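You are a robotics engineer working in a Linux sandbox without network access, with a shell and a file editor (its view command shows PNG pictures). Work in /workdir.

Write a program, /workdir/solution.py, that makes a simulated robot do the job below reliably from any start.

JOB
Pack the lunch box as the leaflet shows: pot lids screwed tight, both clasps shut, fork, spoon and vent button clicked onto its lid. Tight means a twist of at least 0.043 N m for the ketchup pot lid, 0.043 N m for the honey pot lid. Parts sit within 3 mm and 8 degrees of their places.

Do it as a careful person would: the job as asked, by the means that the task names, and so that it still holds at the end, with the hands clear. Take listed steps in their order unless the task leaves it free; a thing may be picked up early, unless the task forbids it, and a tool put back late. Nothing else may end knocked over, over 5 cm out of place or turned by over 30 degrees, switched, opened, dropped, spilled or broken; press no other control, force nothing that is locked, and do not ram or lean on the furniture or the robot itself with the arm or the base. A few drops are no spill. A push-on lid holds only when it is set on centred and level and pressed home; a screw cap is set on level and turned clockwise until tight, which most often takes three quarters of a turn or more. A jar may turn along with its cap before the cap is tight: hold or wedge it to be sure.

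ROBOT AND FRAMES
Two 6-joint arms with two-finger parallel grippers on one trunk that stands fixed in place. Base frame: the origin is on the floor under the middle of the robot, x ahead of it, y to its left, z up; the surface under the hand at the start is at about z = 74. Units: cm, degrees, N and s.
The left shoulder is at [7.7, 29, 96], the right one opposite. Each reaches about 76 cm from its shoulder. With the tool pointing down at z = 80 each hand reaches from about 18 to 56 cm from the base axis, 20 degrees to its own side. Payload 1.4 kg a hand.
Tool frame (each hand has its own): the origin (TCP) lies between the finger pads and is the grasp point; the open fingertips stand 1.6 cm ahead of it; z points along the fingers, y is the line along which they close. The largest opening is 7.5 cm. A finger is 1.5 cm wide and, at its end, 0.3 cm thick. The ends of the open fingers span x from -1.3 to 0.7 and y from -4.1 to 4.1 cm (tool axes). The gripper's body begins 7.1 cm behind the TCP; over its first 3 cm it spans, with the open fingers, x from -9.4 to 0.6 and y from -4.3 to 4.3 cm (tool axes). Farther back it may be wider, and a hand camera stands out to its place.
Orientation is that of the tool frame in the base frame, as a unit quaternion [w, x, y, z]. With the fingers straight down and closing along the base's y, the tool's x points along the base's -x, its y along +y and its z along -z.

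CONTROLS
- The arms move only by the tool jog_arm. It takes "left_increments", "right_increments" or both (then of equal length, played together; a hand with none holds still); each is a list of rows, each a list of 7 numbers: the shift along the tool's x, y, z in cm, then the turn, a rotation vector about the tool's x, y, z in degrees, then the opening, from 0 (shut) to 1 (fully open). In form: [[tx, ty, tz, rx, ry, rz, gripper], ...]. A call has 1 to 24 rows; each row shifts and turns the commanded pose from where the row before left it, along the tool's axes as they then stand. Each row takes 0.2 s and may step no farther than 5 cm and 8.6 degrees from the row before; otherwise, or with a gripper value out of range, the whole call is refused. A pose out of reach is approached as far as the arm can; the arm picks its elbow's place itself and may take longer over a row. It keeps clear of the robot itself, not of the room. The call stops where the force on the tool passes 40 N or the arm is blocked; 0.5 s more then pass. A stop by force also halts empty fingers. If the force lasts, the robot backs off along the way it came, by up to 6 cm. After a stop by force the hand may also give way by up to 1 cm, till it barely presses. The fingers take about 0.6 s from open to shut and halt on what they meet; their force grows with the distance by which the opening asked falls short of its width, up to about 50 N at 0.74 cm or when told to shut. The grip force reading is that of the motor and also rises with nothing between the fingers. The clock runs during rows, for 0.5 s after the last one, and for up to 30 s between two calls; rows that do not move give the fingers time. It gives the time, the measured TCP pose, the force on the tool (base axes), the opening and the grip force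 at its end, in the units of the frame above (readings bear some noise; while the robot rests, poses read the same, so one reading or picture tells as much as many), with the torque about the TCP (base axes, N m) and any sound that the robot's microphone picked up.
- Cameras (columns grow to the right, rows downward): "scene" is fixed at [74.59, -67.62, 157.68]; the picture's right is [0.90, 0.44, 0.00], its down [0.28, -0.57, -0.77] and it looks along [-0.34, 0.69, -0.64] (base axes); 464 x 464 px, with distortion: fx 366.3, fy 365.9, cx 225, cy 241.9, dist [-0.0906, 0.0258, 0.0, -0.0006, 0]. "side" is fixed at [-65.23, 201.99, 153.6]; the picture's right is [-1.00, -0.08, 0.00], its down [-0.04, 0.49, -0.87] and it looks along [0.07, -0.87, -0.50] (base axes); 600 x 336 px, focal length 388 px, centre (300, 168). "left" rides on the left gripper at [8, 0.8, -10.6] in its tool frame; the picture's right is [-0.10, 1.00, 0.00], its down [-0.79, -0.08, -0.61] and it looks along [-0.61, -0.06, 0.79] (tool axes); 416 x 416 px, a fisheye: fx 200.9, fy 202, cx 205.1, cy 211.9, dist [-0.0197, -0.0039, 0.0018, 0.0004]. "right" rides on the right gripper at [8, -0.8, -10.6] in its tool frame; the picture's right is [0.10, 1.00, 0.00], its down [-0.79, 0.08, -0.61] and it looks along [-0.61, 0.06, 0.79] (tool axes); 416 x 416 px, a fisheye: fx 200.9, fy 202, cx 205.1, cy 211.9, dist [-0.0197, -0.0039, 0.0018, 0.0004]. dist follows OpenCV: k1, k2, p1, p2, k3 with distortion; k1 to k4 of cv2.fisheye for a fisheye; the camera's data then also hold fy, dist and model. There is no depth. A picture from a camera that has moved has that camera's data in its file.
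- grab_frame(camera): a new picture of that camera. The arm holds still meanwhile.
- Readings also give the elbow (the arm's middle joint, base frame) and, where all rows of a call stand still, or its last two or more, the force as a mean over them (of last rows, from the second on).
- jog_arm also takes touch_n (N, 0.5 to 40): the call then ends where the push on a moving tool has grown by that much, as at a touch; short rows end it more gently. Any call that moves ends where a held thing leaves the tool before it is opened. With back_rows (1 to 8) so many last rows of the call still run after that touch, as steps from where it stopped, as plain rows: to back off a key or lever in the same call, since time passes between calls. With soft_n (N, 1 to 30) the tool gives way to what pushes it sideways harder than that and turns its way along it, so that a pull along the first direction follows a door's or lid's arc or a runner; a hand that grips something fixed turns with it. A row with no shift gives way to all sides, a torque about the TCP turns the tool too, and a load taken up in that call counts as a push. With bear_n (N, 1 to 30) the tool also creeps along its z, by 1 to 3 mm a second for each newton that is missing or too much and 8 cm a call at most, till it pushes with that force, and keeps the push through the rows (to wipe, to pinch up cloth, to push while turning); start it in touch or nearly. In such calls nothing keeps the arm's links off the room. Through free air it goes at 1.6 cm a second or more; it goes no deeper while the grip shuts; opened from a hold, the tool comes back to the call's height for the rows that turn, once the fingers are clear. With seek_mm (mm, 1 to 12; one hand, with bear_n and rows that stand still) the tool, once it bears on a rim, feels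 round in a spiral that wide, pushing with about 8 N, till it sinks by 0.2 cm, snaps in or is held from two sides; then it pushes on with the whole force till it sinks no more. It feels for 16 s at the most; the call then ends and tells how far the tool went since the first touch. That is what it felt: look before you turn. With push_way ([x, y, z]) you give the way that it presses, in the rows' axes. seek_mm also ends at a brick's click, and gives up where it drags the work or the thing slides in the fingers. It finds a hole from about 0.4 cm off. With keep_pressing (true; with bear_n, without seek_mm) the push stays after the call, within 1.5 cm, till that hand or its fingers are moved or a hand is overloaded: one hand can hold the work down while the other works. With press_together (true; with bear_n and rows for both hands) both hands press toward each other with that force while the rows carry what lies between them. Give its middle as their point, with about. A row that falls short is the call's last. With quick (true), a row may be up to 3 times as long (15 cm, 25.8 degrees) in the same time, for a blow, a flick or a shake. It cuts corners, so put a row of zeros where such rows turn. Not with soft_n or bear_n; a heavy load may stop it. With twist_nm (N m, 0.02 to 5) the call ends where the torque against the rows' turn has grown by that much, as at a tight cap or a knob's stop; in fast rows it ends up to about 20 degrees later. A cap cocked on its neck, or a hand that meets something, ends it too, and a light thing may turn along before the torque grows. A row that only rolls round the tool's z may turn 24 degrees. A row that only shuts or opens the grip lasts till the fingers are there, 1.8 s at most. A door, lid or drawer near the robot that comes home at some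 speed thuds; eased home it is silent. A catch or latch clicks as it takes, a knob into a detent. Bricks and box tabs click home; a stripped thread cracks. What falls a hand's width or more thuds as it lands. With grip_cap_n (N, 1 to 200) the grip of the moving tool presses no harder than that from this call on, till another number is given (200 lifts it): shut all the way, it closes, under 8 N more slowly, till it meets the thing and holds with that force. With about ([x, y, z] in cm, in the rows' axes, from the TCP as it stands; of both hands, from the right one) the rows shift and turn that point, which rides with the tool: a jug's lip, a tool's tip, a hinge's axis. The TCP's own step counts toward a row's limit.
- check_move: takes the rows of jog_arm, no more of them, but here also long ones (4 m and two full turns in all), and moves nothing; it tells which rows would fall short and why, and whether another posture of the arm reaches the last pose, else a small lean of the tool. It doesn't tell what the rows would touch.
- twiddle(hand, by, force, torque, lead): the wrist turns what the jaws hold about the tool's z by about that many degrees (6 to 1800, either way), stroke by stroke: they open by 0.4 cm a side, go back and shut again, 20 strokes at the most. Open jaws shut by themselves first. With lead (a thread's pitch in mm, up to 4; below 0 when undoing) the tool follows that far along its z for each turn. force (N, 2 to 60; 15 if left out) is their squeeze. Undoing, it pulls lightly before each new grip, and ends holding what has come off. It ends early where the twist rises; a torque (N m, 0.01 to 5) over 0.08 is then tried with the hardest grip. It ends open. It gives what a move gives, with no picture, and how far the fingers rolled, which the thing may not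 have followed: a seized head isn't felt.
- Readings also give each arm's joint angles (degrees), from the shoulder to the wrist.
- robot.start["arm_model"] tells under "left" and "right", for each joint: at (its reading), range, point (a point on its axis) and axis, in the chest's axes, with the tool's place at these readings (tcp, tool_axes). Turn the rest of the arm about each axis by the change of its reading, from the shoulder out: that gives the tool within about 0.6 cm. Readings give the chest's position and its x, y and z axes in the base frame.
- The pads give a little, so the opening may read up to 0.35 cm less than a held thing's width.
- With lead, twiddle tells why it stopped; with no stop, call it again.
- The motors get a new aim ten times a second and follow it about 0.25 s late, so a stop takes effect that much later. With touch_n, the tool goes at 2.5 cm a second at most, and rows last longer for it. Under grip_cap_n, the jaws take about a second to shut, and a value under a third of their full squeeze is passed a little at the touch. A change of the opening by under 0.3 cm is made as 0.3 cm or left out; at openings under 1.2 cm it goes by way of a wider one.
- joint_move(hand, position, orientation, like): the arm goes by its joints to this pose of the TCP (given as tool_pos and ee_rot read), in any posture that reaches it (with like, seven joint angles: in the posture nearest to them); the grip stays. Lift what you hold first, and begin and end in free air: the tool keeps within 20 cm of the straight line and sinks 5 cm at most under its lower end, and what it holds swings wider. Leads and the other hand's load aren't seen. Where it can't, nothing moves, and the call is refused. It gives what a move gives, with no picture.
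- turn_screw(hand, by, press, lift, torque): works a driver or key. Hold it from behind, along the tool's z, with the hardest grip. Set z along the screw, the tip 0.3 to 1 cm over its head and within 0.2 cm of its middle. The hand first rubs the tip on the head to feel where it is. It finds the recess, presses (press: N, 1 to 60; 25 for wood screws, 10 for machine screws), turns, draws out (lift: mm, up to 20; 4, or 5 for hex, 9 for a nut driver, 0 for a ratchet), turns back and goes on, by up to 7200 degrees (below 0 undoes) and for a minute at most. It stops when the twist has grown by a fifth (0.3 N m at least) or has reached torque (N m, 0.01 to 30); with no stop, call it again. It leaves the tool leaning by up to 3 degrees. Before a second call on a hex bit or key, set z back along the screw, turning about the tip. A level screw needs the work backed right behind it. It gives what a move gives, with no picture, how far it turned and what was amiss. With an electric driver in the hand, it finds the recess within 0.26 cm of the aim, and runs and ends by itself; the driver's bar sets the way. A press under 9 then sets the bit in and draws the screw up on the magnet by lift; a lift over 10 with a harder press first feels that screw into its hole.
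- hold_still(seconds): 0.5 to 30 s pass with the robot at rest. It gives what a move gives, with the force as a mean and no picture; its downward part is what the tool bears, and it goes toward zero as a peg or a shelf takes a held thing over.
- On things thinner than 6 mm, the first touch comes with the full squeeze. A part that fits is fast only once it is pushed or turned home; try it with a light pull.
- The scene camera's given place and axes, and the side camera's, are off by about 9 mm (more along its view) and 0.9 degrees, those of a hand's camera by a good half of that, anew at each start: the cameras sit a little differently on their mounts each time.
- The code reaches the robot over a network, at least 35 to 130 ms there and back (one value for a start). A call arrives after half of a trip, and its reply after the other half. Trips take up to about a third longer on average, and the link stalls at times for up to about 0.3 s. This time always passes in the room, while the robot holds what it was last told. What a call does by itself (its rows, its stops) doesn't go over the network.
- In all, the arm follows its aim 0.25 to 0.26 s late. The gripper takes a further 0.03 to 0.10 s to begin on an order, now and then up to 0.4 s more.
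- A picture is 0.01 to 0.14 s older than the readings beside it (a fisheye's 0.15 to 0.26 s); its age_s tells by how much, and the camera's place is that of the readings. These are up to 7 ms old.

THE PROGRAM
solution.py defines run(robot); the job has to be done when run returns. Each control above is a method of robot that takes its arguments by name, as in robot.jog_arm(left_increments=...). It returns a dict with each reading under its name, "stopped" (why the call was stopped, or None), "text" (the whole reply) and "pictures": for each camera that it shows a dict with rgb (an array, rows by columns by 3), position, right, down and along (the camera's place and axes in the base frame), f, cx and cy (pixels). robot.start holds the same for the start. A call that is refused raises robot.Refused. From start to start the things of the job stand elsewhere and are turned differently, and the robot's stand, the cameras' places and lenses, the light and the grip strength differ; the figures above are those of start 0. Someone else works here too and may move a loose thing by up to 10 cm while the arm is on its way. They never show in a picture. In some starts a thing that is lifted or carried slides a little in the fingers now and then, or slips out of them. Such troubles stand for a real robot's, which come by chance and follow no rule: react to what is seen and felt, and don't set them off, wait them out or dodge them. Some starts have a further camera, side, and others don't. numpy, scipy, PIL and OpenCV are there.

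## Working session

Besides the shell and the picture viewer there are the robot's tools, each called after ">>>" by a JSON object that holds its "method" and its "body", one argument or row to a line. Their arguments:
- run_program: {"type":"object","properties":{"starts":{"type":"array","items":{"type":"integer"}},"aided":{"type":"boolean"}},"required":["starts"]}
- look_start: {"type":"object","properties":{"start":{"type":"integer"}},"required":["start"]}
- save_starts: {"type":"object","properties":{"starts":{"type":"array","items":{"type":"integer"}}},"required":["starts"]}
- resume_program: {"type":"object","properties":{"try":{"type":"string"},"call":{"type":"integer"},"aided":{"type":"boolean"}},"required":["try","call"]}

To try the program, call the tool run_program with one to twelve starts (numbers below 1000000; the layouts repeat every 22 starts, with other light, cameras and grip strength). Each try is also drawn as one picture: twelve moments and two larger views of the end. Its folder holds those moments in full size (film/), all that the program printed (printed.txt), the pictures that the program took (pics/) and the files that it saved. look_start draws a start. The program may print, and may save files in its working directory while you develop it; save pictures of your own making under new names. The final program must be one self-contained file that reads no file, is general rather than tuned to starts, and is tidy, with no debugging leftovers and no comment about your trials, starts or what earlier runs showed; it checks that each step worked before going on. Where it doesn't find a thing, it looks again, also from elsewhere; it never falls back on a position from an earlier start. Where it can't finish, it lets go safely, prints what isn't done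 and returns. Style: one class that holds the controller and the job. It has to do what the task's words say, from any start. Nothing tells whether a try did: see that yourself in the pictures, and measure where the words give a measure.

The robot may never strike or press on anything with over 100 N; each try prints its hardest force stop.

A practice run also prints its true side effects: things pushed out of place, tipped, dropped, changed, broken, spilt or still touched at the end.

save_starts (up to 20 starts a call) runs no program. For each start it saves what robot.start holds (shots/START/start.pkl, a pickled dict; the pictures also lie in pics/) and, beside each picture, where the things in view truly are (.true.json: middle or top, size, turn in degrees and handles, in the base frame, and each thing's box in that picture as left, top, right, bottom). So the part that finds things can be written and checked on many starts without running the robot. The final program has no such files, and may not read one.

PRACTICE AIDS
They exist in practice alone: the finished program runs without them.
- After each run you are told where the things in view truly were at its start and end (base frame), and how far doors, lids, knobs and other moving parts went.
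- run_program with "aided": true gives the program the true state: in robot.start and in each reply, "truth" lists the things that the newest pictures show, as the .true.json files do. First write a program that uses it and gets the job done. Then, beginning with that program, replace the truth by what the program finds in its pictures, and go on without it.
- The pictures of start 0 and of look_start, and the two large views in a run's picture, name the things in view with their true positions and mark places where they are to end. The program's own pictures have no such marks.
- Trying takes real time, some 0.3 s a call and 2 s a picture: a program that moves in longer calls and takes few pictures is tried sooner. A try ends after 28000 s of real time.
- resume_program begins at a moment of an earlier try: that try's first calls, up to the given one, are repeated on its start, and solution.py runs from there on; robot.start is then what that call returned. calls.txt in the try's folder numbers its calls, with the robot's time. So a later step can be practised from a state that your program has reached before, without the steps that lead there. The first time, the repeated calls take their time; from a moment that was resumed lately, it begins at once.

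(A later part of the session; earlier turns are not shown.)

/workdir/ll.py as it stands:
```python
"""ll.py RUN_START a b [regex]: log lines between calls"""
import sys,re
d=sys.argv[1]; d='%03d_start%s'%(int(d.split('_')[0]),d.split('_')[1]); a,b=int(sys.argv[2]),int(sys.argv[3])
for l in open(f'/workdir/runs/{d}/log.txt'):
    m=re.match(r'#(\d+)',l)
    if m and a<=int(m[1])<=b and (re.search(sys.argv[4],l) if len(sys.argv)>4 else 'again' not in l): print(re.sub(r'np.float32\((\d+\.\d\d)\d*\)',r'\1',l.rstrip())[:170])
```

```bash
cd /workdir && cp -r src src_ctx16_start && cat src/i_plan.py && sed -n 1,140p src/c_parts.py
```

```text
    # ------------------------------------------------------------ planning

    def where(self, part):
        return part.T if part.packed is None else self.box.T @ part.packed

    def things(self, *but):
        """The names and poses of all known things, but for the given ones."""
        return [(part.name, self.where(part)) for part in (self.box, *self.parts)
                if not any(part is other for other in but)]

    def room(self, name, T, things):
        """For each hold of a part at T, how far the hand stays beside all that is as high as it is."""
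        points = carry(T, holds(name).points)
        room, low = np.full(points.shape[:-1], 1.5), points[..., 2] < MAT + 8.2
        points = points[low]
        beyond = self.off_mat(points) - 0.2
        least = np.where(points[:, 2] < MAT + 0.05, np.clip(beyond, 0.15, 1.5), 1.5)
        least[points[:, 2] < np.where(beyond < 0, MAT - 0.6, TABLE)] = -1
        for other, place in things:
            if beside(other, carry(inv(place), T[:3, 3])) < 14 + KINDS[name].size[0] / 3:
                local = carry(inv(place), points)
                for item in KINDS[other].prisms:
                    under = local[:, 2] < item.size[2] + 0.1
                    away = rounded_distance(local[under] - item.at, item.size, item.corner)
                    least[under] = np.minimum(least[under], np.abs(away) - item.wall / 2 if item.wall else away)
        room[low] = least
        return room.min(-1)

    def effort(self, name, poses, room=1.5, grips=slice(None)):
        """How awkward each hold of a part at one or many poses is for each arm; infinite if it cannot be.

        The axes of the result are those of the poses, then arm, grip and turn.
        """
        tools, costs = poses[..., None, None, :, :] @ holds(name).tools[grips], []
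        clear = berth(tools)
        common = 0.25 / (np.maximum(room, 0) + 0.05) - 0.16 + holds(name).costs[grips, None] / 2 \
            + (np.maximum(1.5 - clear, 0) / 1.2) ** 2
        common = np.where((np.asarray(room) > 0.1) & (clear > -1), common, np.inf)
        for arm in self.arms:
            low, high = (rough_joints(arm.hand, tools + np.outer((0, 0, lift, 0), (0, 0, 0, 1)), self.errors(arm))
                         for lift in (0, HOVER))
            cost = (np.maximum(65 - high[..., 2], 0) / 20) ** 2 + (np.maximum(np.abs(low[..., 5]) - 70, 0) / 40) ** 2 \
                + (low[..., 5] / 200) ** 2
            costs.append(np.where(allowed(low, 4) & allowed(high, 4), cost + common, np.inf))
        return np.stack(costs, -3)

    def seating(self, step, boxes, room):
        """The effort of putting a step's part in its place, for one or many poses of the box."""
        square = holds(step.name).square
        effort = np.full((*boxes.shape[:-2], 2, *room.shape), np.inf)
        effort[..., square, :] = step.care * self.effort(step.name, boxes @ moved(step.place, step.drop * Z),
                                                         room[square], square)
        if step.way == "screw":  # the hand needs play to turn it clockwise
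            return np.max([np.roll(effort, k, -1) for k in range(4)], 0)
        return effort

    def seat_room(self, step):
        packed = [(other.name, self.box.T @ other.place) for other in STEPS[:[id(s) for s in STEPS].index(id(step))]
                  if not (step.way == "screw" and other.name == step.on)]
        return self.room(step.name, self.box.T @ moved(step.place, step.drop * Z), [("box", self.box.T)] + packed)

    def taking(self, part):
        """The effort of each hold of a part where it lies, and the room that the hand has there."""
        room = self.room(part.name, self.where(part), self.things(part))
        effort = self.effort(part.name, self.where(part), room)
        for hold in part.refused:
            effort[hold] = np.inf
        return effort, room

    def plan(self, part, putting):
        """The easiest way for one arm to take a part and put it down, given the effort of the latter."""
        taking, room = self.taking(part)
        costs = taking.min(-1) + putting.min(-1)
        arm, grip = np.unravel_index(np.argmin(costs), costs.shape)
        take, put = np.argmin(taking[arm, grip]), np.argmin(putting[arm, grip])
        return Record(cost=costs[arm, grip], arm=self.arms[arm], side=arm, grip=grip, take=take, put=put, room=room[grip, take])

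    def spot(self, part, step, box, keep_clear=(), patience=np.inf):
        """A free place on the mat where a part can be set down and from which it can go into the box.

        The latter counts for no more than `patience`.
        """
        name, kind = part.name, KINDS[part.name]
        things = self.things(part) + list(keep_clear)
        taking = self.taking(part)[0].min(-1)
        seating = self.seating(step, box, self.seat_room(step)).min(-1)
        poses = np.array([pose(turn=turn * Z) for turn in range(0, kind.period or 1, 30)])
        places = np.array([pose((x, y, 0)) for x in np.arange(-35, 36, 1.25) for y in np.arange(-15, 16, 1.25)])
        poses = (self.mat @ places[:, None] @ poses).reshape(-1, 4, 4)
        base = footprint(name) * (0.65 if kind.size[0] > 11 else 1)
        poses = poses[self.off_mat(carry_all(poses, base)).max(-1) < -0.8 - min(kind.corner, 1.5)]
        space = np.minimum(spacing(name, poses, things), 4)
        poses, crowding = poses[space > 0.6], 3 / space[space > 0.6] ** 2
        best = Record(cost=np.inf)
        if not len(poses):
            return best

        def cost(effort, grips=slice(None)):
            there, onward = ((end[:, grips] + effort.min(-1)).min((-2, -1)) for end in (taking, seating))
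            return there + np.minimum(onward, patience)
        few = np.unique([np.argsort(end)[:, :4] for end in (taking, seating)])
        costs = crowding + np.concatenate([cost(self.effort(name, batch, grips=few), few)
                                           for batch in np.array_split(poses, len(poses) // 200 + 1)])
        for rank, k in enumerate(np.argsort(costs)[:100]):
            if costs[k] < best.cost - 0.2 and (rank < 25 or best.cost == np.inf):
                effort = self.effort(name, poses[k], self.room(name, poses[k], things))
                if cost(effort) + crowding[k] < best.cost:
                    best = Record(cost=cost(effort) + crowding[k], T=poses[k], effort=effort)
        return best

    def choose(self, step):
        """The part for a step, the place it has to go by if one hand cannot do it all, and the effort."""
        seating = self.seating(step, self.box.T, self.seat_room(step))
        part = min((part for part in self.named(step.name) if part.step is None or part.step is step),
                   key=lambda part: (part.step is None, self.plan(part, seating).cost))
        cost = self.plan(part, seating).cost
        if cost > 2 * seating.min() + (3 if part.packed is None else 15):
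            spot = self.spot(part, step, self.box.T)
            if spot.cost + 2 < cost:
                return part, spot, spot.cost + HANDING_OVER
        return part, None, cost

    def parking(self, goal):
        """Yields each part that is in the box's way, the long ones first, with a place for it."""
        for part in sorted(self.loose(), key=lambda part: -KINDS[part.name].size[0]):
            if self.in_the_way(part, goal[None])[0]:
                step = next(step for step in STEPS if step.name == part.name)
                yield part, self.spot(part, step, goal, self.sweep(goal), 8)

    def rehearse(self, goal):
        """The effort of the whole job with the box at this place, by going through it in thought."""
        box, parts = self.box, self.parts
        self.box, self.parts = Record(**vars(box)), [Record(**vars(part)) for part in parts]
        total = 0.0
        for part, spot in self.parking(goal):
            total += min(spot.cost, HOPELESS) + PARKING
            part.T = getattr(spot, "T", part.T)
        self.box.T = goal
        for step in self.steps:
            part, _, cost = self.choose(step)
            total += min(cost, HOPELESS)
            part.step, part.packed = step, step.place
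        self.box, self.parts = box, parts
        return total

    def sweep(self, goal):
        return [("box", between(self.box.T, goal, part)) for part in np.linspace(0, 1, 6)]

    def in_the_way(self, part, goals):
        """Whether a part is in the box's way to each of the goals."""
        shares = np.linspace(0, 1, 5)[:, None, None, None]
        poses = shares * goals + (1 - shares) * self.box.T
        space = spacing("box", poses, [(part.name, part.T)])
        return (space.min(0) < np.minimum(space[0] - 0.3, 1.0)) | (space[-1] < np.minimum(space[0] - 0.3, 1.8))

    def workplace(self):
        """Where the box is best packed: in easy reach, with few parts to be moved aside or handed over."""
        square = 90 * np.sign(heading(self.box.T))
        goals = np.array([pose((x, y, MAT), (square + turn) * Z) for x in np.arange(40, 53, 1.5)
                          for y in np.arange(-12, 13, 2) for turn in (-24, -12, 0, 12, 24)])
        goals = goals[self.off_mat(carry_all(goals, footprint("box") * (0.8, 1, 1))).max(-1) < -1.2]
        for part in self.loose():
            if part.name in ("rack", "divider"):
                goals = goals[~self.in_the_way(part, goals)]
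        goals = np.concatenate([goals, [self.box.T]])
        costs = sum(PARKING * (3 if part.name == "box lid" else 1) * self.in_the_way(part, goals) for part in self.loose())
        taking = self.taking(self.box)[0].min(-1)
        costs = costs + np.r_[(taking + self.effort("box", goals[:-1]).min(-1)).min((1, 2)) / 2 + PARKING, 0]
        waiting = [part for part in self.parts if part.packed is None or part.step is self.steps[0]]
        for step in self.steps:
            part = waiting.pop([part.name for part in waiting].index(step.name))
            taking, room = self.taking(part)[0].min(-1), self.seat_room(step)
            seating = np.concatenate([self.seating(step, batch, room).min(-1) for batch in np.array_split(goals, 6)])
            handed = min(taking.min(), 20) + seating.min((1, 2)) + HANDING_OVER * (3 if part.name == "box lid" else 1)
            costs = costs + np.minimum(np.minimum((taking + seating).min((1, 2)), handed), HOPELESS)
        trials = []
        while len(trials) < 10 and costs.min() < min([np.inf] + [total - 12 for total, _ in trials]):
            goal = goals[np.argmin(costs)]
            trials.append((self.rehearse(goal), goal))
            self.note("workplace", goal[:2, 3], heading(goal), costs.min(), trials[-1][0])
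            costs[norm((goals - goal)[:, :2, 3]) + 14 * norm((goals - goal)[:, :2, 0]) < 4] = np.inf
        return min(trials, key=lambda trial: trial[0])[1]
# ---------------------------------------------------------------- the gripper

CAMERA_AT = np.array([8.0, 0.8, -10.6])
MOUNT_SPREAD = np.array([0.4, 0.4, 0.5, 0.3, 0.3, 0.3])
POSE_NOISE = np.array([0.04, 0.04, 0.04, 0.12, 0.12, 0.12])
WIDEST, TIP, STRIDE = 7.5, 1.6, 0.31
FINGER_TIP = [(0.65, 0, TIP), (0.65, 0.27, TIP), (-0.38, 0, TIP), (-0.38, 0.15, TIP)]
FINGER_KINK = [(0.65, 0, -1.04), (0.65, 0.72, -1.04), (-1.2, 0, 0.93), (-1.2, 0.15, 0.93)]
FINGER_ROOT = [(0.65, 0.28, -5), (0.65, 2.34, -5), (-6.35, 0.28, -5), (-6.35, 0.5, -5)]
FINGER_BASE = [(x, y, z) for x in (0.9, -8) for y in (0.2, 3.1) for z in (-4.7, -7)]
HAND_BALLS = np.array([(7.9, 0, -11.9, 1.9), (-3.2, 0, -5.85, 6.3), (-6.6, 0, -7.4, 6.2), (-2, 0, -0.3, 4.2),
                       (-2.6, 0, -20.2, 4.7)])  # middles and radii
PALM = solid(slab((10.4, 9.4, 10), (-4.2, 0, -11.3)), alike="dark")


def nominal_mount(hand):
    """The hand camera's pose in the tool frame, as built."""
    s = SIDE[hand]
    return pose(CAMERA_AT * (1, s, 1), rot((90 + 5.6 * s) * Z) @ rot(-37.75 * X))


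@lru_cache(maxsize=200)
def gripper(width):
    parts = ((FINGER_TIP + FINGER_KINK, "dark"), (FINGER_KINK + FINGER_ROOT, "dark"), (FINGER_BASE, None))
    return [solid((np.array(points) + (0, width / 2 + 0.01, 0)) * (1, s, 1), colour, "dark")
            for s in (1, -1) for points, colour in parts] + [PALM]


@lru_cache(maxsize=200)
def gripper_points(width):
    """Points on the fingers' backs, the hand's body and its camera."""
    z = np.linspace(TIP, -5, 15)
    thickness, back = np.interp(z, (-5, -1.04, TIP), (2.34, 0.72, 0.27)), np.interp(z, (-5, 0.93, TIP), (-7.2, -1.2, -0.38))
    finger = np.concatenate([np.c_[x, side * thickness, z] for side, count in ((1, 5), (0, 2))
                             for x in np.linspace(back, 0.65, count)] + [np.array(FINGER_BASE) * (1, 0.8, 1)])
    finger += (0, width / 2, 0)
    body = [(x, y, -7.1) for x in np.linspace(-9.4, 0.6, 5) for y in np.linspace(-4.5, 4.5, 5)]
    camera = [(x, y, z) for x, z in ((6, -10), (8, -9.3), (10.8, -10.2)) for y in (-2.5, 0, 2.5)]
    return np.concatenate([finger, finger * (1, -1, 1), body, camera])


def pinching(point, axes):
    """The tool pose whose fingertips close on a point, the lowest of them level with it."""
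    low = (np.array(FINGER_TIP + FINGER_KINK) @ axes.T)[:, 2].min()
    middle = axes @ (-0.1, 0, 1.1)
    return pose(np.subtract(point, (*middle[:2], low)), axes)


# ---------------------------------------------------------------- the lunch box and its parts
# Each part's origin lies under its middle and its x runs lengthwise; the box's x points to the rings.

TABLE, MAT, MAT_SIZE = 74.0, 74.8, np.array([73.6, 34.1])
FLOOR, RIB_TOP = 0.4, 4.3  # the latter over the floor
HINGE, CLASP_OPEN, CLASP_SHUT = np.array([12.15, 0, 3.94]), -6.0, 90.0
LID_TOP = 1.1


def block(colour, size, corner=0.0, edge=0.0, at=(0, 0, 0), alike=None):
    return solid(slab(size, np.add(at, size[2] / 2 * Z), corner, edge), colour, alike)


def disc(colour, radius, height, edge, at=(0, 0, 0), alike=None, stretch=1.0):
    rim = [(radius - edge * (1 - np.cos(a)), edge * (1 - np.sin(a))) for a in np.radians([0, 45, 90])]
    return solid(lathe(rim + [(r, height - z) for r, z in rim], at, stretch), colour, alike)


def pot(colour, alike=None):
    return [disc(colour, 2.02, 2.75, 0.1, alike=alike), disc(colour, 1.85, 0.9, 0.1, 2.47 * Z, alike)]


def cup(colour):
    return [solid(lathe([(2.19, 0), (2.82, 2.56), (2.8, 2.6)]), colour)]


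def fork_head(start, end, half, thickness, at):
    neck = [(x, s * y, z) for x, y in ((start, 0.48), (3.2, half), (3.4, half))
            for s in (1, -1) for z in (0, thickness)]
    return [solid(np.add(neck, at), "orange")] + [
        block("orange", (end - 3.2, 0.42, thickness), at=np.add(at, (end / 2 + 1.6, k * (half - 0.21), 0)))
        for k in (-1, 0, 1)]


def clasp_frame(end, angle):
    """The frame of the clasp at one end of the box (1 or -1), raised by this angle."""
    return pose(turn=(90 - 90 * end) * Z) @ pose(HINGE, -angle * Y)


@lru_cache(maxsize=200)
def clasp(end, angle):
    return [solid(carry(clasp_frame(end, angle), slab(size, at)), "orange")
            for size, at in (((2.97, 5.92, 0.32), (1.4, 0, 0)), ((0.32, 5.92, 1.16), (2.73, 0, 0.42)))]


def prism(size, corner=0.0, at=(0, 0), wall=None):
    """An upright obstacle; with a wall's thickness it is hollow."""
    return Record(size=np.array(size), corner=corner, at=np.array([*at, 0]), wall=wall)


def kind(size, period, bodies, width, tips, squeeze, alongs=(0,), prisms=None):
    """A kind of part.  It looks the same after a turn by `period` (0 if round).  It is held over `width`
    at one of the places `alongs`, with the fingertips `tips` above its foot and a force of `squeeze` at most."""
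    corner = size[0] / 2 if period == 0 else min(size[1] / 2, 0.6)
    return Record(size=np.array(size), corner=corner, period=period, bodies=bodies, colour=bodies[0].colour, width=width,
                  tips=tips, squeeze=squeeze, alongs=alongs, prisms=prisms or [prism(size, corner)])


ROBOT_FRONT = 16.8  # of the beam that carries the arms
ROBOT_BODY = block(None, (30, 82, 6), at=(ROBOT_FRONT - 15, 0, 80.2))
BOX_SHELL = solid(np.r_[slab((23.5, 14.97, 1), 5.1 * Z, 0.87, 0.08), slab((23.19, 14.66, 2), Z, 0.87, 0.33)], "teal")
BOX_LUGS = [block(None, (0.9, 8.2, 1.0), at=(12.1 * end, 0, 3.45)) for end in (1, -1)]
BOX_WALLS = [block(None, size, at=np.multiply(at, side)) for side in (1, -1)
             for size, at in (((23.3, 0.3, 5.6), (0, 7.33, 0)), ((0.3, 14.8, 5.6), (11.6, 0, 0)))]
BOX_RIBS = [block(None, (1.15, 0.6, 4.7), at=(x, y, 0)) for x in (-3.9, 3.9) for y in (-6.9, 6.9)]
LID_BODIES = [
    block("green", (23.7, 15.2, 0.06), 1.0, at=(LID_TOP - 0.06) * Z),
    block("teal", (7.95, 1.31, 2.1), 0.3, 0.3, 0.75 * Z),
    disc("teal", 0.385, 0.72, 0.03, (-8.03, 0, LID_TOP)),
    disc("purple", 1.365, 0.02, 0.005, (3.62, -4.425, LID_TOP), stretch=1.525),
    *fork_head(1.4, 5.85, 1.1, 0.02, (0, 4.425, LID_TOP)),
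    *[block("teal", (0.76, 0.3, 0.58), 0.06, 0.06, (x, y + side, LID_TOP))
      for x in (-4.71, 0.71) for y in (-4.425, 4.425) for side in (-0.873, 0.873)]]
LID_PLATE = block("green", (23.7, 15.2, 0.6), 1.0, at=(LID_TOP - 0.6) * Z)
BUTTON_BODIES = [solid(lathe([(1.08, 1.12), (1.04, 1.25), (0.92, 1.32)]), "white"),
                 solid(lathe([(1.04, 0), (1.06, 1.2)]), "white", "shade")]
TOMATO = solid(lathe([(1.47 * np.sin(a), 1.39 * (1 - np.cos(a))) for a in np.radians(np.arange(7.5, 180, 15))]), "red")

BOX_PRISMS = [prism((23.2, 14.67, 5.6), 0.72, wall=0.3), prism((23, 14.5, FLOOR)),
              *[prism((3.4, 8.2, 4.8), at=(13.45 * end, 0)) for end in (1, -1)],
              *[prism((1.15, 0.6, 4.7), at=(x, y)) for x in (-3.9, 3.9) for y in (-6.9, 6.9)]]
LID_PRISMS = [prism((23.7, 15.2, LID_TOP), 1.0), prism((7.95, 1.31, 2.85)), prism((0.8, 0.8, 1.8), 0.4, (-8.03, 0)),
              *[prism((0.76, 2.05, 1.7), at=(x, y)) for x in (-4.71, 0.71) for y in (-4.425, 4.425)]]
CUP_PRISMS = [prism((5.2, 5.2, 2.6), 2.6, wall=0.42)]

KINDS = {
    "box": kind((29.5, 15.0, 5.6), 360, [BOX_SHELL], 0.7, 3.2, 30, (0, -7.8, 7.8), BOX_PRISMS),
    "rack": kind((10.4, 6.6, 1.7), 180, [block(None, (10.2, 6.2, 1.6))], 0, 0, 0),
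    "divider": kind((14.2, 0.4, 4.5), 180, [block("green", (14.2, 0.4, 4.5))], 0.4, 2.4, 30, (0, -2, 2)),
    "ice pack": kind((12.5, 4.2, 1.4), 180, [block("blue", (12.5, 4.15, 1.42), 0.5, 0.45)], 4.2, 0.6, 20,
                     (0, -1.5, 1.5, -3.5, 3.5)),
    "bread": kind((9.7, 3.5, 1.65), 180, [block("yellow", (9.6, 3.48, 1.65), 0.7, 0.3)], 3.5, 0.3, 1.5),
```

```bash
cd /workdir && python t_end.py 56 2>/dev/null | cut -c1-200 | head -40; python t_l2.py "purple cup" 56 2>/dev/null | cut -c1-220; python t_l2.py "pink cup" 56 2>/dev/null| cut -c1-220
```

```text
divider         n=16 true mean [-0.03  0.    0.  ] sd [0.05 0.09 0.  ] max 0.18 | est err mean [ 0.02  0.   -0.01] sd [0.05 0.07 0.09]
ice pack        n=8 true mean [ 0.01 -0.02  0.  ] sd [0.04 0.08 0.  ] max 0.15 | est err mean [-0.01 -0.    0.08] sd [0.03 0.06 0.06]
bread           n=16 true mean [-0.03 -0.01 -0.03] sd [0.1  0.08 0.01] max 0.24 | est err mean [0.01 0.01 0.1 ] sd [0.04 0.04 0.05]
purple cup      n=8 true mean [-0.04  0.07  0.  ] sd [0.06 0.13 0.  ] max 0.27 | est err mean [ 0.01 -0.01  0.05] sd [0.05 0.05 0.02]
pink cup        n=8 true mean [-0.02  0.05  0.  ] sd [0.1  0.15 0.  ] max 0.37 | est err mean [0.04 0.02 0.09] sd [0.07 0.05 0.03]
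cheese          n=8 true mean [-0.04  0.05  0.  ] sd [0.1  0.06 0.  ] max 0.22 | est err mean [0.03 0.   0.08] sd [0.05 0.02 0.04]
tomato          n=8 true mean [-0.01  0.06 -0.01] sd [0.07 0.14 0.03] max 0.29 | est err mean [ 0.01 -0.01  0.06] sd [0.09 0.05 0.12]
honey pot       n=8 true mean [ 0.02 -0.02  0.  ] sd [0.04 0.11 0.  ] max 0.20 | est err mean [-0.02 -0.    0.06] sd [0.04 0.08 0.06]
ketchup pot     n=8 true mean [-0.01  0.01  0.  ] sd [0.05 0.1  0.  ] max 0.16 | est err mean [-0.   -0.04  0.06] sd [0.05 0.08 0.06]
honey pot lid   n=8 true mean [-0.03  0.02  0.  ] sd [0.05 0.07 0.  ] max 0.15 | est err mean [ 0.01 -0.04  0.12] sd [0.04 0.06 0.06]
ketchup pot lid n=8 true mean [-0.03  0.03  0.  ] sd [0.04 0.06 0.  ] max 0.10 | est err mean [-0.01 -0.03  0.1 ] sd [0.05 0.03 0.09]
box lid         n=9 true mean [-0.02  0.01  0.05] sd [0.06 0.06 0.  ] max 0.14 | est err mean [-0.   -0.   -0.06] sd [0.05 0.07 0.06]
fork            n=7 true mean [-0.07 -0.02 -0.05] sd [0.05 0.05 0.  ] max 0.17 | est err mean [0.07 0.01 0.05] sd [0.02 0.04 0.1 ]
vent button     n=3 true mean [-0.02  0.   -0.05] sd [0.05 0.03 0.  ] max 0.07 | est err mean [ 0.12  0.01 -0.03] sd [0.11 0.07 0.06]
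spoon           n=3 true mean [ 0.09  0.   -0.05] sd [0.13 0.05 0.  ] max 0.26 | est err mean [-0.01 -0.04  0.03] sd [0.07 0.02 0.04]
056_46 r. bel [-.    .07  .31] true [-.   .1] z2.0 rel [-.   .1] end [-.   .1] tx [ . -1.]
056_47 r. bel [.04 .16 .33] true [-.05  .15] z2.0 rel [-.05  .15] end [-.05  .15] tx [ . -1.]
056_48 r7. bel [-.02  .14  .24] true [-.1   .25] z1.9 rel [-.1   .25] end [-.1   .25] tx [-. -1.]
056_49 r. bel [-.05 -.05  .09] true [ .   -.07] z1.8 rel [ .   -.07] end [ .   -.07] tx [-.  1.]
056_50 r. bel [.   .17 .38] true [.   .15] z2.1 rel [.   .15] end [.   .15] tx [-. -1.]
056_51 r7. bel [-.02 -.13  .45] true [ .03 -.02] z2.1 rel [ .03 -.02] end [ .03 -.02] tx [.1 1. ]
056_52 r. bel [.02 .16 .2 ] true [-.12  .28] z1.8 rel [-.14  .18] end [-.14  .18] tx [ . -1.]
056_53 r7. bel [-.02 -.13  .37] true [-.08 -.17] z2.0 rel [-.08 -.17] end [-.08 -.17] tx [-.  1.]
tool axes: true-believed, release shift, rise shift [-0.02 -0.04  0.    0.    0.    0.  ] [0.07 0.06 0.03 0.01 0.   0.  ]
056_46 r7. bel [.03 .13 .23] true [-.1  .2] z1.9 rel [-.1  .1] end [-.1  .1] tx [ . -1.]
056_47 r7. bel [.03 .13 .13] true [.17 .13] z1.8 rel [.17 .13] end [.17 .13] tx [ . -1.]
056_48 r21 bel [-.06  .07  .51] true [-.03  .09] z2.2 rel [-.13  .11] end [-.13  .11] tx [-. -1.]
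056_49 r. bel [-.02 -.13  .06] true [-.04 -.13] z1.7 rel [-.04 -.13] end [-.04 -.13] tx [-.1  1. ]
056_50 l7. bel [.01 .11 .3 ] true [.13 .03] z2.0 rel [.13 .03] end [.13 .03] tx [ . -1.]
056_51 r. bel [-.01 -.11  .38] true [-.07 -.07] z2.1 rel [-.07 -.07] end [-.07 -.07] tx [.1 1. ]
056_52 r14 bel [-.    .13  .27] true [.1  .23] z1.9 rel [-.08  .36] end [-.08  .36] tx [ . -1.]
056_53 r. bel [-.01 -.12  .09] true [-.04 -.11] z1.7 rel [-.04 -.11] end [-.04 -.11] tx [-.  1.]
tool axes: true-believed, release shift, rise shift [0.   0.05 0.   0.   0.   0.  ] [0.05 0.08 0.06 0.06 0.   0.  ]
```

```bash
cd /workdir; sed -n 140,301p src/c_parts.py
```

```text
    "bread": kind((9.7, 3.5, 1.65), 180, [block("yellow", (9.6, 3.48, 1.65), 0.7, 0.3)], 3.5, 0.3, 1.5),
    "purple cup": kind((5.6, 5.6, 2.6), 0, cup("purple"), 5.6, 2.0, 5, prisms=CUP_PRISMS),
    "pink cup": kind((5.6, 5.6, 2.6), 0, cup("pink"), 5.6, 2.0, 5, prisms=CUP_PRISMS),
    "cheese": kind((3.4, 3.4, 2.0), 0, [disc("cream", 1.71, 2.04, 0.38, alike="yellow")], 3.35, 1.2, 1.5),
    "tomato": kind((3.0, 3.0, 2.8), 0, [TOMATO], 2.9, 1.2, 1),
    "honey pot": kind((4.1, 4.1, 3.4), 0, pot("amber", "yellow"), 4.05, 1.6, 15),
    "ketchup pot": kind((4.1, 4.1, 3.4), 0, pot("red"), 4.05, 1.6, 15),
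    "honey pot lid": kind((4.3, 4.3, 1.2), 0, [disc("yellow", 2.14, 1.2, 0.08)], 4.3, 0.45, 24),
    "ketchup pot lid": kind((4.3, 4.3, 1.2), 0, [disc("red", 2.14, 1.2, 0.08)], 4.3, 0.45, 24),
    "box lid": kind((23.7, 15.2, 2.85), 360, LID_BODIES, 1.3, 1.45, 45, (0, -2, 2), LID_PRISMS),
    "vent button": kind((2.2, 2.2, 1.3), 0, BUTTON_BODIES, 2.1, 0.3, 30),
    "spoon": kind((11.4, 2.6, 1.1), 360, [block("purple", (7.35, 1.2, 1.12), 0.25, 0.25, -2.02 * X),
                                          disc("purple", 1.31, 0.28, 0.03, (3.64, 0, 0.03), stretch=1.56)],
                  1.2, 0.25, 35, (-2.05,)),
    "fork": kind((11.4, 2.1, 1.1), 360, [block("orange", (7.35, 1.22, 1.12), 0.25, 0.25, -2.02 * X),
                                         *fork_head(1.45, 5.65, 1.04, 0.25, 0.03 * Z)], 1.2, 0.25, 35, (-2.05,))}
BITES = {"bread": 3.25, "cheese": 3.08, "tomato": 2.78}  # openings that hold the soft food without a dent


def squashed(name, opening):
    """A kind's bodies as they look between the fingers; those that are held gently are the ones that give."""
    part = KINDS[name]
    if part.squeeze > 10:
        return part.bodies
    share = min((opening + 0.12) / part.width, 1)
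    return [solid(body.points * (1, share, 1), body.colour, body.alike) for body in part.bodies]


def thing(name, T, rating=0.0):
    """A thing on the table.  Once it has been put in the box, `packed` is its pose there and `fault` how badly
    it sits; `refused` lists the holds of it that the robot does not allow."""
    return Record(name=name, T=T, rating=rating, packed=None, fault=np.inf, puts=0, step=None, refused=[])


def step(name, at, way, turn=0, drop=0.0, creep=0.0, care=1.0, on=None):
    """A step of the leaflet: a part's place in the box, the way it is put there, how far over the place the
    fingers have to let go, how far along the tool's x it creeps from where it shows between them,
    and the part that it is centred on."""
    return Record(name=name, place=pose(at, turn * Z), way=way, drop=drop, creep=creep, care=care, on=on)


LID_FOOT = 5.15
STEPS = [step("divider", (-3.9, 0, FLOOR), "slot", 90, care=2),
         step("divider", (3.9, 0, FLOOR), "slot", 90, care=2),
         step("ice pack", (-7.8, 0, FLOOR), "lay", 90, drop=1.0, creep=0.04),
         step("bread", (-7.8, 0, FLOOR + 1.42), "lay", 90, drop=0.2, creep=0.09),
         step("bread", (-7.8, 0, FLOOR + 3.04), "lay", 90, drop=0.2, creep=0.09),
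         step("purple cup", (0, -3.6, FLOOR), "lay", drop=0.2, creep=0.09),
         step("pink cup", (0, 3.6, FLOOR), "lay", drop=0.2, creep=0.09),
         step("cheese", (0, -3.6, FLOOR + 0.4), "lay", drop=0.85, creep=-0.06, on="purple cup"),
         step("tomato", (0, 3.6, FLOOR + 0.4), "lay", drop=0.4, creep=0.09, on="pink cup"),
         step("honey pot", (7.8, -3.6, FLOOR), "seat", care=1.5),
         step("ketchup pot", (7.8, 3.6, FLOOR), "seat", care=1.5),
         step("honey pot lid", (7.8, -3.6, FLOOR + 2.5), "screw", care=2, on="honey pot"),
         step("ketchup pot lid", (7.8, 3.6, FLOOR + 2.5), "screw", care=2, on="ketchup pot"),
         step("box lid", (0, 0, LID_FOOT), "cover", care=2),
         step("vent button", (-8.03, 0, LID_FOOT + LID_TOP), "click", care=2),
         step("spoon", (0.05, -4.425, LID_FOOT + LID_TOP), "click", care=2),
         step("fork", (0.05, 4.425, LID_FOOT + LID_TOP), "click", care=2)]
TURN_STEP, HOVER, THREAD = 15, 5.0, 0.3
DITHER = 0.1 * np.array([(0, 0, 0), (0, 0, 0), (1, 1, 0), (-1, -1, 0), (1, -1, 0), (-1, 1, 0),
                         (2.5, 0, 0), (-2.5, 0, 0), (0, 2.5, 0), (0, -2.5, 0)])
PARKING, HANDING_OVER, HOPELESS = 2.5, 3.5, 100  # what one more move, or a part left out, costs in planning


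@lru_cache(maxsize=None)
def holds(name):
    """The ways to hold a kind: grips (tool poses in the part's frame) with their awkwardness, the turns
    that leave the part looking the same, and the tool pose for each grip under each turn.
    Grips that are not square to the part serve only to fetch it nearer."""
    part = KINDS[name]
    frames = [(pose((along, 0, 0), flip * Z), abs(along - part.alongs[0]) / 2)
              for along in part.alongs for flip in ((0, 180) if part.period == 360 else (0,))]
    if name == "box":
        frames = [(moved(T, side * 7.33 * Y), cost) for T, cost in frames for side in (1, -1)]
    middle = pose((part.tips + 0.3) * Z)
    slants = [(roll, skew) for skew in ((0, 30, -30) if part.period and part.size[0] < 13 else (0,))
              for roll in ((0,) if name in ("box", "divider") else (0, 13, -13))]
    grips, costs, skews, square = zip(*[
        (T @ middle @ pose(turn=skew * Z) @ pose(turn=roll * X) @ inv(middle)
         @ pinching(part.tips * Z, tool_axes(0, pitch)),
         cost + (pitch / (20 if pitch > 0 else 12)) ** 2 + abs(roll) / 4 + abs(skew) / 4, skew, roll == skew == 0)
        for roll, skew in slants for T, cost in frames
        for pitch in range(21 if skew else 0 if roll else -21, 36, 7)])
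    turns = np.array([pose(turn=angle * Z) for angle in range(0, 360, part.period or TURN_STEP)])
    tools = turns @ np.array(grips)[:, None]
    spans = part.width / np.cos(np.radians(skews)) + 1.5 * np.abs(np.tan(np.radians(skews)))
    hands = np.array([gripper_points(round(span + 0.2, 1)) for span in spans])
    return Record(grips=grips, costs=np.array(costs), skews=skews, spans=spans, square=np.array(square),
                  turns=turns, tools=tools, points=carry_all(tools, hands[:, None]).astype(np.float32))


def berth(tools):
    """How far the hand stays from the space that the robot keeps free round its beam and its shoulders."""
    ahead, across, height = np.moveaxis(carry_all(tools, HAND_BALLS[:, :3]), -1, 0)
    beam = np.stack([ahead - 16.5, np.abs(across) - 43.3, height - 85.5], -1)
    shoulder = np.stack([np.hypot(ahead - 6, np.abs(across) - 30) - 5.5, height - 103], -1)
    return (np.minimum(norm(np.maximum(beam, 0)), norm(np.maximum(shoulder, 0))) - HAND_BALLS[:, 3]).min(-1)


def own_body(view):
    """What the robot itself hides in a view."""
    return [(body, view.tool) for body in gripper(round(view.width, 1))] + [(ROBOT_BODY, np.eye(4))]


def footprint(name):
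    """Points that, each widened by the kind's corner, cover its footprint."""
    half = KINDS[name].size[:2] / 2 - KINDS[name].corner
    return np.array([(x, y, 0) for x in np.linspace(-half[0], half[0], int(half[0] + 1.9))
                     for y in np.linspace(-half[1], half[1], int(half[1] + 1.9))])


def carry_all(poses, points):
    return points @ np.swapaxes(poses[..., :3, :3], -1, -2) + poses[..., None, :3, 3]


def rounded_distance(points, size, corner):
    """How far points lie outside a rounded rectangle about the origin; below zero inside it."""
    beyond = np.abs(points[..., :2]) - np.asarray(size)[:2] / 2 + corner
    return norm(np.maximum(beyond, 0)) + np.minimum(beyond.max(-1), 0) - corner


def beside(name, points):
    """How far points in a part's own frame lie beside its footprint."""
    if name == "mat":
        return rounded_distance(points, MAT_SIZE, 1.0)
    return rounded_distance(points, KINDS[name].size, KINDS[name].corner)


@lru_cache(maxsize=None)
def sole(name):
    """Points of the face that a kind stands on."""
    grid = np.mgrid[-12:12.1:0.25, -8:8.1:0.25, :1].reshape(3, -1).T
    inside = -beside(name, grid) - {"purple cup": 0.6, "pink cup": 0.6, "tomato": 1.2}.get(name, 0.1)
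    return grid[(inside >= 0) & (inside < 0.3) | (inside >= 0) & (grid % 1 == 0).all(1)]


def candidates(name, votes, angles):
    """Yields the poses at which a map shows a footprint with nothing around it, the best first."""
    half = int(norm((MAT_SIZE if name == "mat" else KINDS[name].size)[:2]) / 2 / MAP_CELL) + 7
    grid = (np.indices((2 * half + 1,) * 2).transpose(1, 2, 0) - half) * MAP_CELL
    best, headings = np.zeros(MAP_SHAPE, np.float32), np.zeros(MAP_SHAPE)
    for angle in angles:
        away = beside(name, grid @ rot(angle * Z)[:2, :2])
        inside, band = (away < 0) & (away > -2), (away > 0.2) & (away < 1.4)
        score = cv2.filter2D(votes, -1, np.float32(inside / inside.sum() - band / band.sum()))
        headings[score > best], best = angle, np.maximum(best, score)
    while best.max() > 0.12:
        cell = np.unravel_index(np.argmax(best), MAP_SHAPE)
        yield pose((*cell_places(cell), MAT), headings[cell] * Z)
        cv2.circle(best, tuple(map(int, cell[::-1])), 10, 0, -1)


def overlaps(part, name, T):
    """Whether a thing of this kind at T would lie where the part does."""
    return min(beside(part.name, (inv(part.T) @ T)[:3, 3]), beside(name, (inv(T) @ part.T)[:3, 3])) < 0.5


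def spacing(name, poses, things):
    """How far a kind's footprint stays from all the things, at one or many poses."""
    points = carry_all(poses, footprint(name))
    return np.min([beside(other, carry(inv(T), points)).min(-1) for other, T in things], 0) - KINDS[name].corner
```

```bash
cd /workdir && for n in bread tomato cheese "ice pack"; do echo $n; python t_l2.py "$n" 56 2>/dev/null | cut -c1-220; done
```

```text
bread
056_46 r7. bel [-.02  .14  .17] true [-.  .] z2.8 rel [-.  .] end [-.  .] tx [ . -1.]
056_46 r7. bel [-.02  .05  .31] true [-.1  . ] z4.5 rel [-.1  . ] end [-.1  . ] tx [ . -1.]
056_47 r. bel [.04 .09 .22] true [-.04 -.04] z2.8 rel [.09 .01] end [.09 .01] tx [ . -1.]
056_47 r. bel [.   .06 .07] true [.04 .14] z4.2 rel [-.05  .18] end [-.05  .18] tx [-. -1.]
056_48 r21 bel [-.03  .17  .27] true [-.06  .04] z2.8 rel [-.06  .04] end [ .21 -.12] tx [-. -1.]
056_48 r21 bel [.01 .09 .2 ] true [-.06  .04] z4.4 rel [-.06  .04] end [-.06  .04] tx [-. -1.]
056_49 r. bel [ .03 -.13  .24] true [ .03 -.12] z2.8 rel [ .03 -.12] end [ .03 -.12] tx [-.  1.]
056_49 r. bel [-.05 -.13  .17] true [ .03 -.12] z4.4 rel [-.06 -.1 ] end [-.06 -.1 ] tx [-.  1.]
056_50 r14 bel [.06 .1  .3 ] true [ .07 -.06] z3.0 rel [ .07 -.06] end [ .07 -.06] tx [-. -1.]
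056_50 r21 bel [-.01  .13  .28] true [ .07 -.06] z4.6 rel [ .07 -.06] end [ .07 -.06] tx [-.1 -1. ]
056_51 r. bel [ .02 -.15  .24] true [-.08  .01] z3.0 rel [-.08  .01] end [-.08  .01] tx [.1 1. ]
056_51 r. bel [-.04 -.08  .19] true [-.13  .14] z4.5 rel [-.17  .05] end [-.17  .05] tx [.1 1. ]
056_52 r14 bel [-.02  .07  .18] true [.01 .02] z2.8 rel [.01 .02] end [.01 .02] tx [ . -1.]
056_52 r14 bel [.01 .11 .11] true [-.09  .03] z4.3 rel [-.09  .03] end [-.09  .03] tx [ . -1.]
056_53 r. bel [-.07 -.1   .22] true [-.08 -.13] z3.0 rel [-.08 -.13] end [-.08 -.13] tx [-.  1.]
056_53 r. bel [-.1  -.07  .28] true [-.13 -.  ] z4.7 rel [-.22  .04] end [-.22  .04] tx [-.  1.]
tool axes: true-believed, release shift, rise shift [0.07 0.01 0.   0.   0.   0.  ] [0.08 0.07 0.03 0.05 0.04 0.07]
tomato
056_46 r. bel [-.03  .04  .33] true [.1 .2] z2.6 rel [.  .2] end [.  .2] tx [ 1.  -.3]
056_47 r. bel [-.08 -.01  .57] true [.04 .08] z2.8 rel [.04 .08] end [.04 .08] tx [ 1.  -.2]
056_48 r21 bel [-.03  .04  .42] true [-.03  .09] z2.7 rel [-.03  .09] end [-.03  .09] tx [ .5 -.9]
056_49 r. bel [ .03 -.16  .44] true [-.06 -.23] z2.6 rel [-.06 -.23] end [-.06 -.23] tx [-.3  1. ]
056_50 r14 bel [-.07  .13  .45] true [.05 .15] z2.7 rel [.05 .15] end [.05 .15] tx [ .5 -.9]
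056_51 r. bel [ .04 -.04  .51] true [ .06 -.02] z2.5 rel [ .06 -.02] end [ .06 -.02] tx [-.2  1. ]
056_52 r14 bel [-.07  .13  .42] true [-.34  .55] z2.6 rel [-.27  .24] end [-.17  .23] tx [ .5 -.9]
056_53 r. bel [-.02 -.04  .43] true [ .   -.02] z2.7 rel [ .   -.02] end [ .   -.02] tx [-.3  1. ]
tool axes: true-believed, release shift, rise shift [0.02 0.06 0.   0.   0.   0.  ] [0.18 0.08 0.11 0.03 0.02 0.03]
cheese
056_46 r7. bel [-.01 -.04  .84] true [-.1 -. ] z2.7 rel [-.2 -. ] end [-.2 -. ] tx [ .5 -.9]
056_47 r14 bel [ .04 -.06  .66] true [-.    .02] z2.4 rel [-.    .02] end [-.    .02] tx [ . -1.]
056_48 l. bel [-.05 -.    .83] true [-.02  .13] z2.7 rel [-.04  .03] end [-.04  .03] tx [-1.  -.3]
056_49 r7. bel [-.02  .03  .78] true [.02 .03] z2.6 rel [.12 .01] end [.12 .01] tx [-.3  1. ]
056_50 r. bel [ .14 -.06  .79] true [.08 .03] z2.6 rel [.08 .03] end [.08 .03] tx [ .8 -.5]
056_51 r7. bel [-.03  .02  .7 ] true [ .03 -.02] z2.5 rel [-.06  .02] end [-.06  .02] tx [-.2  1. ]
056_52 l. bel [-.04  .03  .91] true [-.11  .1 ] z2.7 rel [-.1  .2] end [-.1  .2] tx [-.7 -.7]
056_53 r7. bel [-.03  .11  .94] true [-.    .02] z2.8 rel [-.09  .05] end [-.09  .05] tx [.2 1. ]
tool axes: true-believed, release shift, rise shift [-0.07 -0.05  0.    0.    0.    0.  ] [0.03 0.04 0.04 0.07 0.   0.  ]
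ice pack
056_46 r28 bel [-.   -.01  1.55] true [-.1 -.1] z2.6 rel [-.  -.1] end [-.  -.1] tx [-. -1.]
056_47 l. bel [ .01 -.    1.25] true [.   .05] z2.3 rel [.   .05] end [.   .05] tx [ . -1.]
056_48 r21 bel [ .1  -.01  .79] true [ .11 -.1 ] z1.7 rel [ .11 -.1 ] end [ .11 -.1 ] tx [-. -1.]
056_49 r. bel [ .02 -.01  .82] true [-.04 -.  ] z1.9 rel [ .05 -.02] end [ .05 -.02] tx [-.  1.]
056_50 r21 bel [.01 .08 1.15] true [-.03 -.04] z2.2 rel [-.03 -.04] end [-.03 -.04] tx [-.1 -1. ]
056_51 r21 bel [ .01 -.01  1.2 ] true [-.03 -.13] z2.1 rel [-.03 -.13] end [-.03 -.13] tx [.1 1. ]
056_52 r28 bel [-.01  .02  1.13] true [.02 .12] z2.1 rel [.02 .12] end [.02 .12] tx [ . -1.]
056_53 r. bel [-.05 -.07  .92] true [.   .05] z2.1 rel [.   .05] end [.   .05] tx [-.  1.]
tool axes: true-believed, release shift, rise shift [0.05 0.   0.   0.   0.   0.  ] [0.09 0.05 0.01 0.05 0.   0.  ]
```

```bash
cd /workdir && grep -h "END \(vent\|spoon\|fork\|box lid\)" runs/05[2346]_start*/log.txt | cut -c1-150 | awk '{print}' | sort -k3,4 | head -120 | cut -c1-140 | awk 'NR%1==0' | head -5; cat t_end.py; cat ex/rec.py
```

```text
#1090 END box lid 0.59 [-.06 -.05 .10 .48 -.45 -.02] [0.00 .00 5.20 .00 .00]
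#637 END box lid 0.81 [0.06 .02 -.10 .11 -.26 .12] [0.00 .00 5.20 .00 .00]
#641 END box lid 0.75 [0.02 -.02 .07 .79 -.23 -.27] [0.00 .00 5.20 .00 .00]
#643 END box lid 0.40 [-.08 -.02 .11 .12 -.32 -.02] [0.00 .00 5.20 1.00 .00]
#652 END box lid 0.43 [-.02 -.03 .04 -.14 -.45 -.22] [0.00 .00 5.20 .00 .00]
"""END estimates against truth, by kind"""
import sys,glob,re,numpy as np
from solution import STEPS
out={}
for r in sys.argv[1:]:
  if not r.isdigit(): continue
  for d in sorted(glob.glob(f'/workdir/runs/{int(r):03d}_start*')):
    for l in open(d+'/log.txt'):
        m=re.match(r'#(\d+) END (.*?) ([\d.]+) \[(.*?)\](.*)',l)
        if not m: continue
        e=np.array(m[4].split(),float); tr=[np.array(t.split(),float) for t in re.findall(r'\[(.*?)\]',m[5])]
        if not tr: continue
        st=[s for s in STEPS if s.name==m[2]]
        t=max(tr,key=lambda t:t[2]+.01*t[0]); s=min(st,key=lambda s:np.linalg.norm(s.place[:3,3]-t[:3])); o=t[:3]-s.place[:3,3]
        out.setdefault(m[2],[]).append((d.split('start')[1]+'#'+m[1],e,o,t))
for k,v in out.items():
    T=np.array([x[2] for x in v]); E=np.array([x[1][:3] for x in v])-T
    print('%-15s n=%d true mean %s sd %s max %.2f | est err mean %s sd %s'%(k,len(v),T.mean(0).round(2),T.std(0).round(2),np.hypot(*T[:,:2].T).max(),E.mean(0).round(2),E.std(0).round(2)))
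    if 'v' in sys.argv:
      for n,e,o,t in v:
        if np.hypot(*o[:2])>.2 or np.hypot(*(e[:2]-o[:2]))>.2 or t[4]>2 or abs(o[2])>.15: print('     ',n,'est',e,'true',o.round(2),t[3:])
import pickle,os,time,traceback
np.set_printoptions(precision=2,suppress=True,linewidth=200)
class Rec:
    """records calls for offline use"""
    def __init__(s,robot): s._r=robot; s.start=robot.start; s.Refused=robot.Refused; s.n=0; s.f=open('calls.pkl','wb'); s.truth=robot.start.get('truth'); pickle.dump(('start',{},robot.start),s.f)
    def __getattr__(s,name):
        def call(**k):
            t=time.time(); r=getattr(s._r,name)(**k); s.n+=1; r['wall']=(t,time.time()-t)
            if r.get('truth'): s.truth=r['truth']
            snd=[l for l in r.get('text','').split('\n') if 'sound' in l.lower() or 'click' in l.lower() or 'thud' in l.lower() or 'out of reach' in l]
            if snd or r.get('stopped'): open('log.txt','a').write('#%d !! %s %s\n'%(s.n,snd,(r.get('stopped') or '')[:110]))
            pickle.dump((name,k,{a:b for a,b in r.items() if a!='pictures'}),s.f); s.f.flush(); return r
        return call
QUIET=[False]
def _fmt(a):
    if isinstance(a,np.ndarray): return '['+' '.join('%.2f'%x if abs(x)<10 else '%.1f'%x for x in a.ravel()).replace(' 0.',' .').replace('-0.','-.')+']'
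    return '%.2f'%a if isinstance(a,(float,np.floating)) else str(a)
def note(self,*a,view=None,part=None):
    line='#%d '%self.robot.n+' '.join(map(_fmt,a))
    open('log.txt','a').write(line+'\n')
    if not QUIET[0]: print(line)
    if view is not None:
        pic=dict(view.picture); pic['rgb']=cv2.imencode('.png',pic['rgb'])[1]
        with open('views.pkl','ab') as f: pickle.dump(dict(n=self.robot.n,line=line,pic=pic,T=view.T,tool=view.tool,width=view.width,gains=view.arm.gains,part=part,things=self.things() if self.mat is not None else None,held=view.held),f)
LunchPacker.note=note
def save(p,tag=''):
    pickle.dump({k:v for k,v in vars(p).items() if k not in('robot','found','reply')},open('state_%d.pkl'%p.robot.n,'wb')); open('log.txt','a').write('#%d SAVED %s\n'%(p.robot.n,tag))
    if not QUIET[0]: print('#%d saved'%p.robot.n,tag)
def load(p,run,n):
    vars(p).update(pickle.load(open('/workdir/runs/%s/state_%d.pkl'%(run,n),'rb'))); p.robot.n=n; [vars(p).pop(k,0) for k in ('screw','click')]
    vars(p.box).setdefault('refused',[]); [vars(a).setdefault('eased',False) for a in p.arms]
    p.steps=STEPS[len(STEPS)-len(p.steps):]
    for k in p.parts:
        vars(k).setdefault('refused',[]); vars(k).setdefault('fault',0 if k.packed is not None else np.inf); vars(k).setdefault('puts',0)
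        if getattr(k,'step',None): k.step=next(s for s in STEPS if s.name==k.step.name and np.allclose(s.place,k.step.place,atol=.8))
def true_local(p,name):
    """pose of a thing in the box frame, by the truth"""
    name={'purple cup':'purple','pink cup':'pink','box lid':'box lid'}.get(name,name); tr=p.robot.truth or []; b=[t for t in tr if t['name']=='lunch box']
    if not b: return 'no truth'
    B=pose(np.subtract(b[0]['centre'],(0,0,2.8)),b[0]['yaw']*Z)
    return [np.r_[carry(inv(B),t['centre'])[:2],t['foot_top_z'][0]-B[2,3],wrapped(t['yaw']-b[0]['yaw']),t['tilt']] for t in tr if name in t['name'] and ('lid' in name or 'lid' not in t['name']) and norm(carry(inv(B),t['centre'])[:2])<13]
def where(e): return ' < '.join('%s:%d'%(x.name,x.lineno) for x in traceback.extract_tb(e.__traceback__)[::-1][:5])
def guarded(f):
    def run(robot):
        robot=Rec(robot); p=LunchPacker(robot); t=time.time()
        try: f(p)
        except Exception as e:
            tb=traceback.extract_tb(e.__traceback__); open('log.txt','a').write('#%d EXC %r %s\n'%(robot.n,e,' < '.join('%s:%d'%(x.name,x.lineno) for x in tb[::-1][:6]))); print('EXC',repr(e)[:100])
        import resource; open('log.txt','a').write('wall %.0f cpu %.0f mem %d\n'%(time.time()-t,time.process_time(),resource.getrusage(0).ru_maxrss/1e3))
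    return run
```

```bash
cd /workdir && python ll.py 56_47 690 760 2>/dev/null | cut -c1-190
```

```text
#692 locate vent button [-.01 -.13 -.13 -.03 -.14 -.66] 0.05 0.88 0.24
#696 down [0.18 -.20 .14 -.27 -.05 .08]
#697 picked [0.13 -.18 .13 -.20 .11 .09] 1.89 26.50
#700 slid? [0.01 -.04 .04 -3.11 .56 .39] 0.73 0.65
#700 measure vent button [0.03 -.02 .01 -.88 .35 .06] 0.74 0.52
#704 slid? [0.04 -.01 -.04 -.63 1.72 .05] 0.75 0.68
#704 measure vent button [0.00 -.01 -.00 .31 .02 -.10] 0.75 0.48
#713 aligned [0.12 .06 1.26 -.66 -.63 .08]
#716 sunk [0.03 .01 -.00 -1.21 .41 .06]
#717 press [-.38 .14 -.84 .65 .64 -.11] [1.92 -2.72 28.8]
#718 put [0.08 .02 -.09 -1.11 .29 .15] 73.21 0.80
#723 inspect vent button [0.15 .15 -.13 2.99 -.54 1.17] 1.00 0.48 (0.75, 213.09)
#723 inspect vent button [0.15 .15 -.13 2.99 -.54 1.17] 1.00 0.48 (0.81, 375.63)
#723 END vent button 1.00 [0.15 .12 -.13 2.99 -.54 1.17] [-8.08 .03 6.20 62.0 .00]
#723 PLAN vent button left 0.57 7.00 0.84
#725 inspect vent button [-.11 -.06 -.00 -.02 .03 .47] 0.89 0.49 (0.77, 250.32)
#729 down [-.13 -.03 .14 -.11 .12 .16]
#730 picked [-.15 .02 .16 -.01 .18 .17] 2.11 28.80
#733 nobox (0.22, 64.56)
#733 nobox (0.37, 110.10)
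#733 nobox (0.37, 108.39)
#733 TROUBLE the box is not where it was seen_box:1725 < sighted:1829 < bring:1972 < click:2114 < put:1936
```

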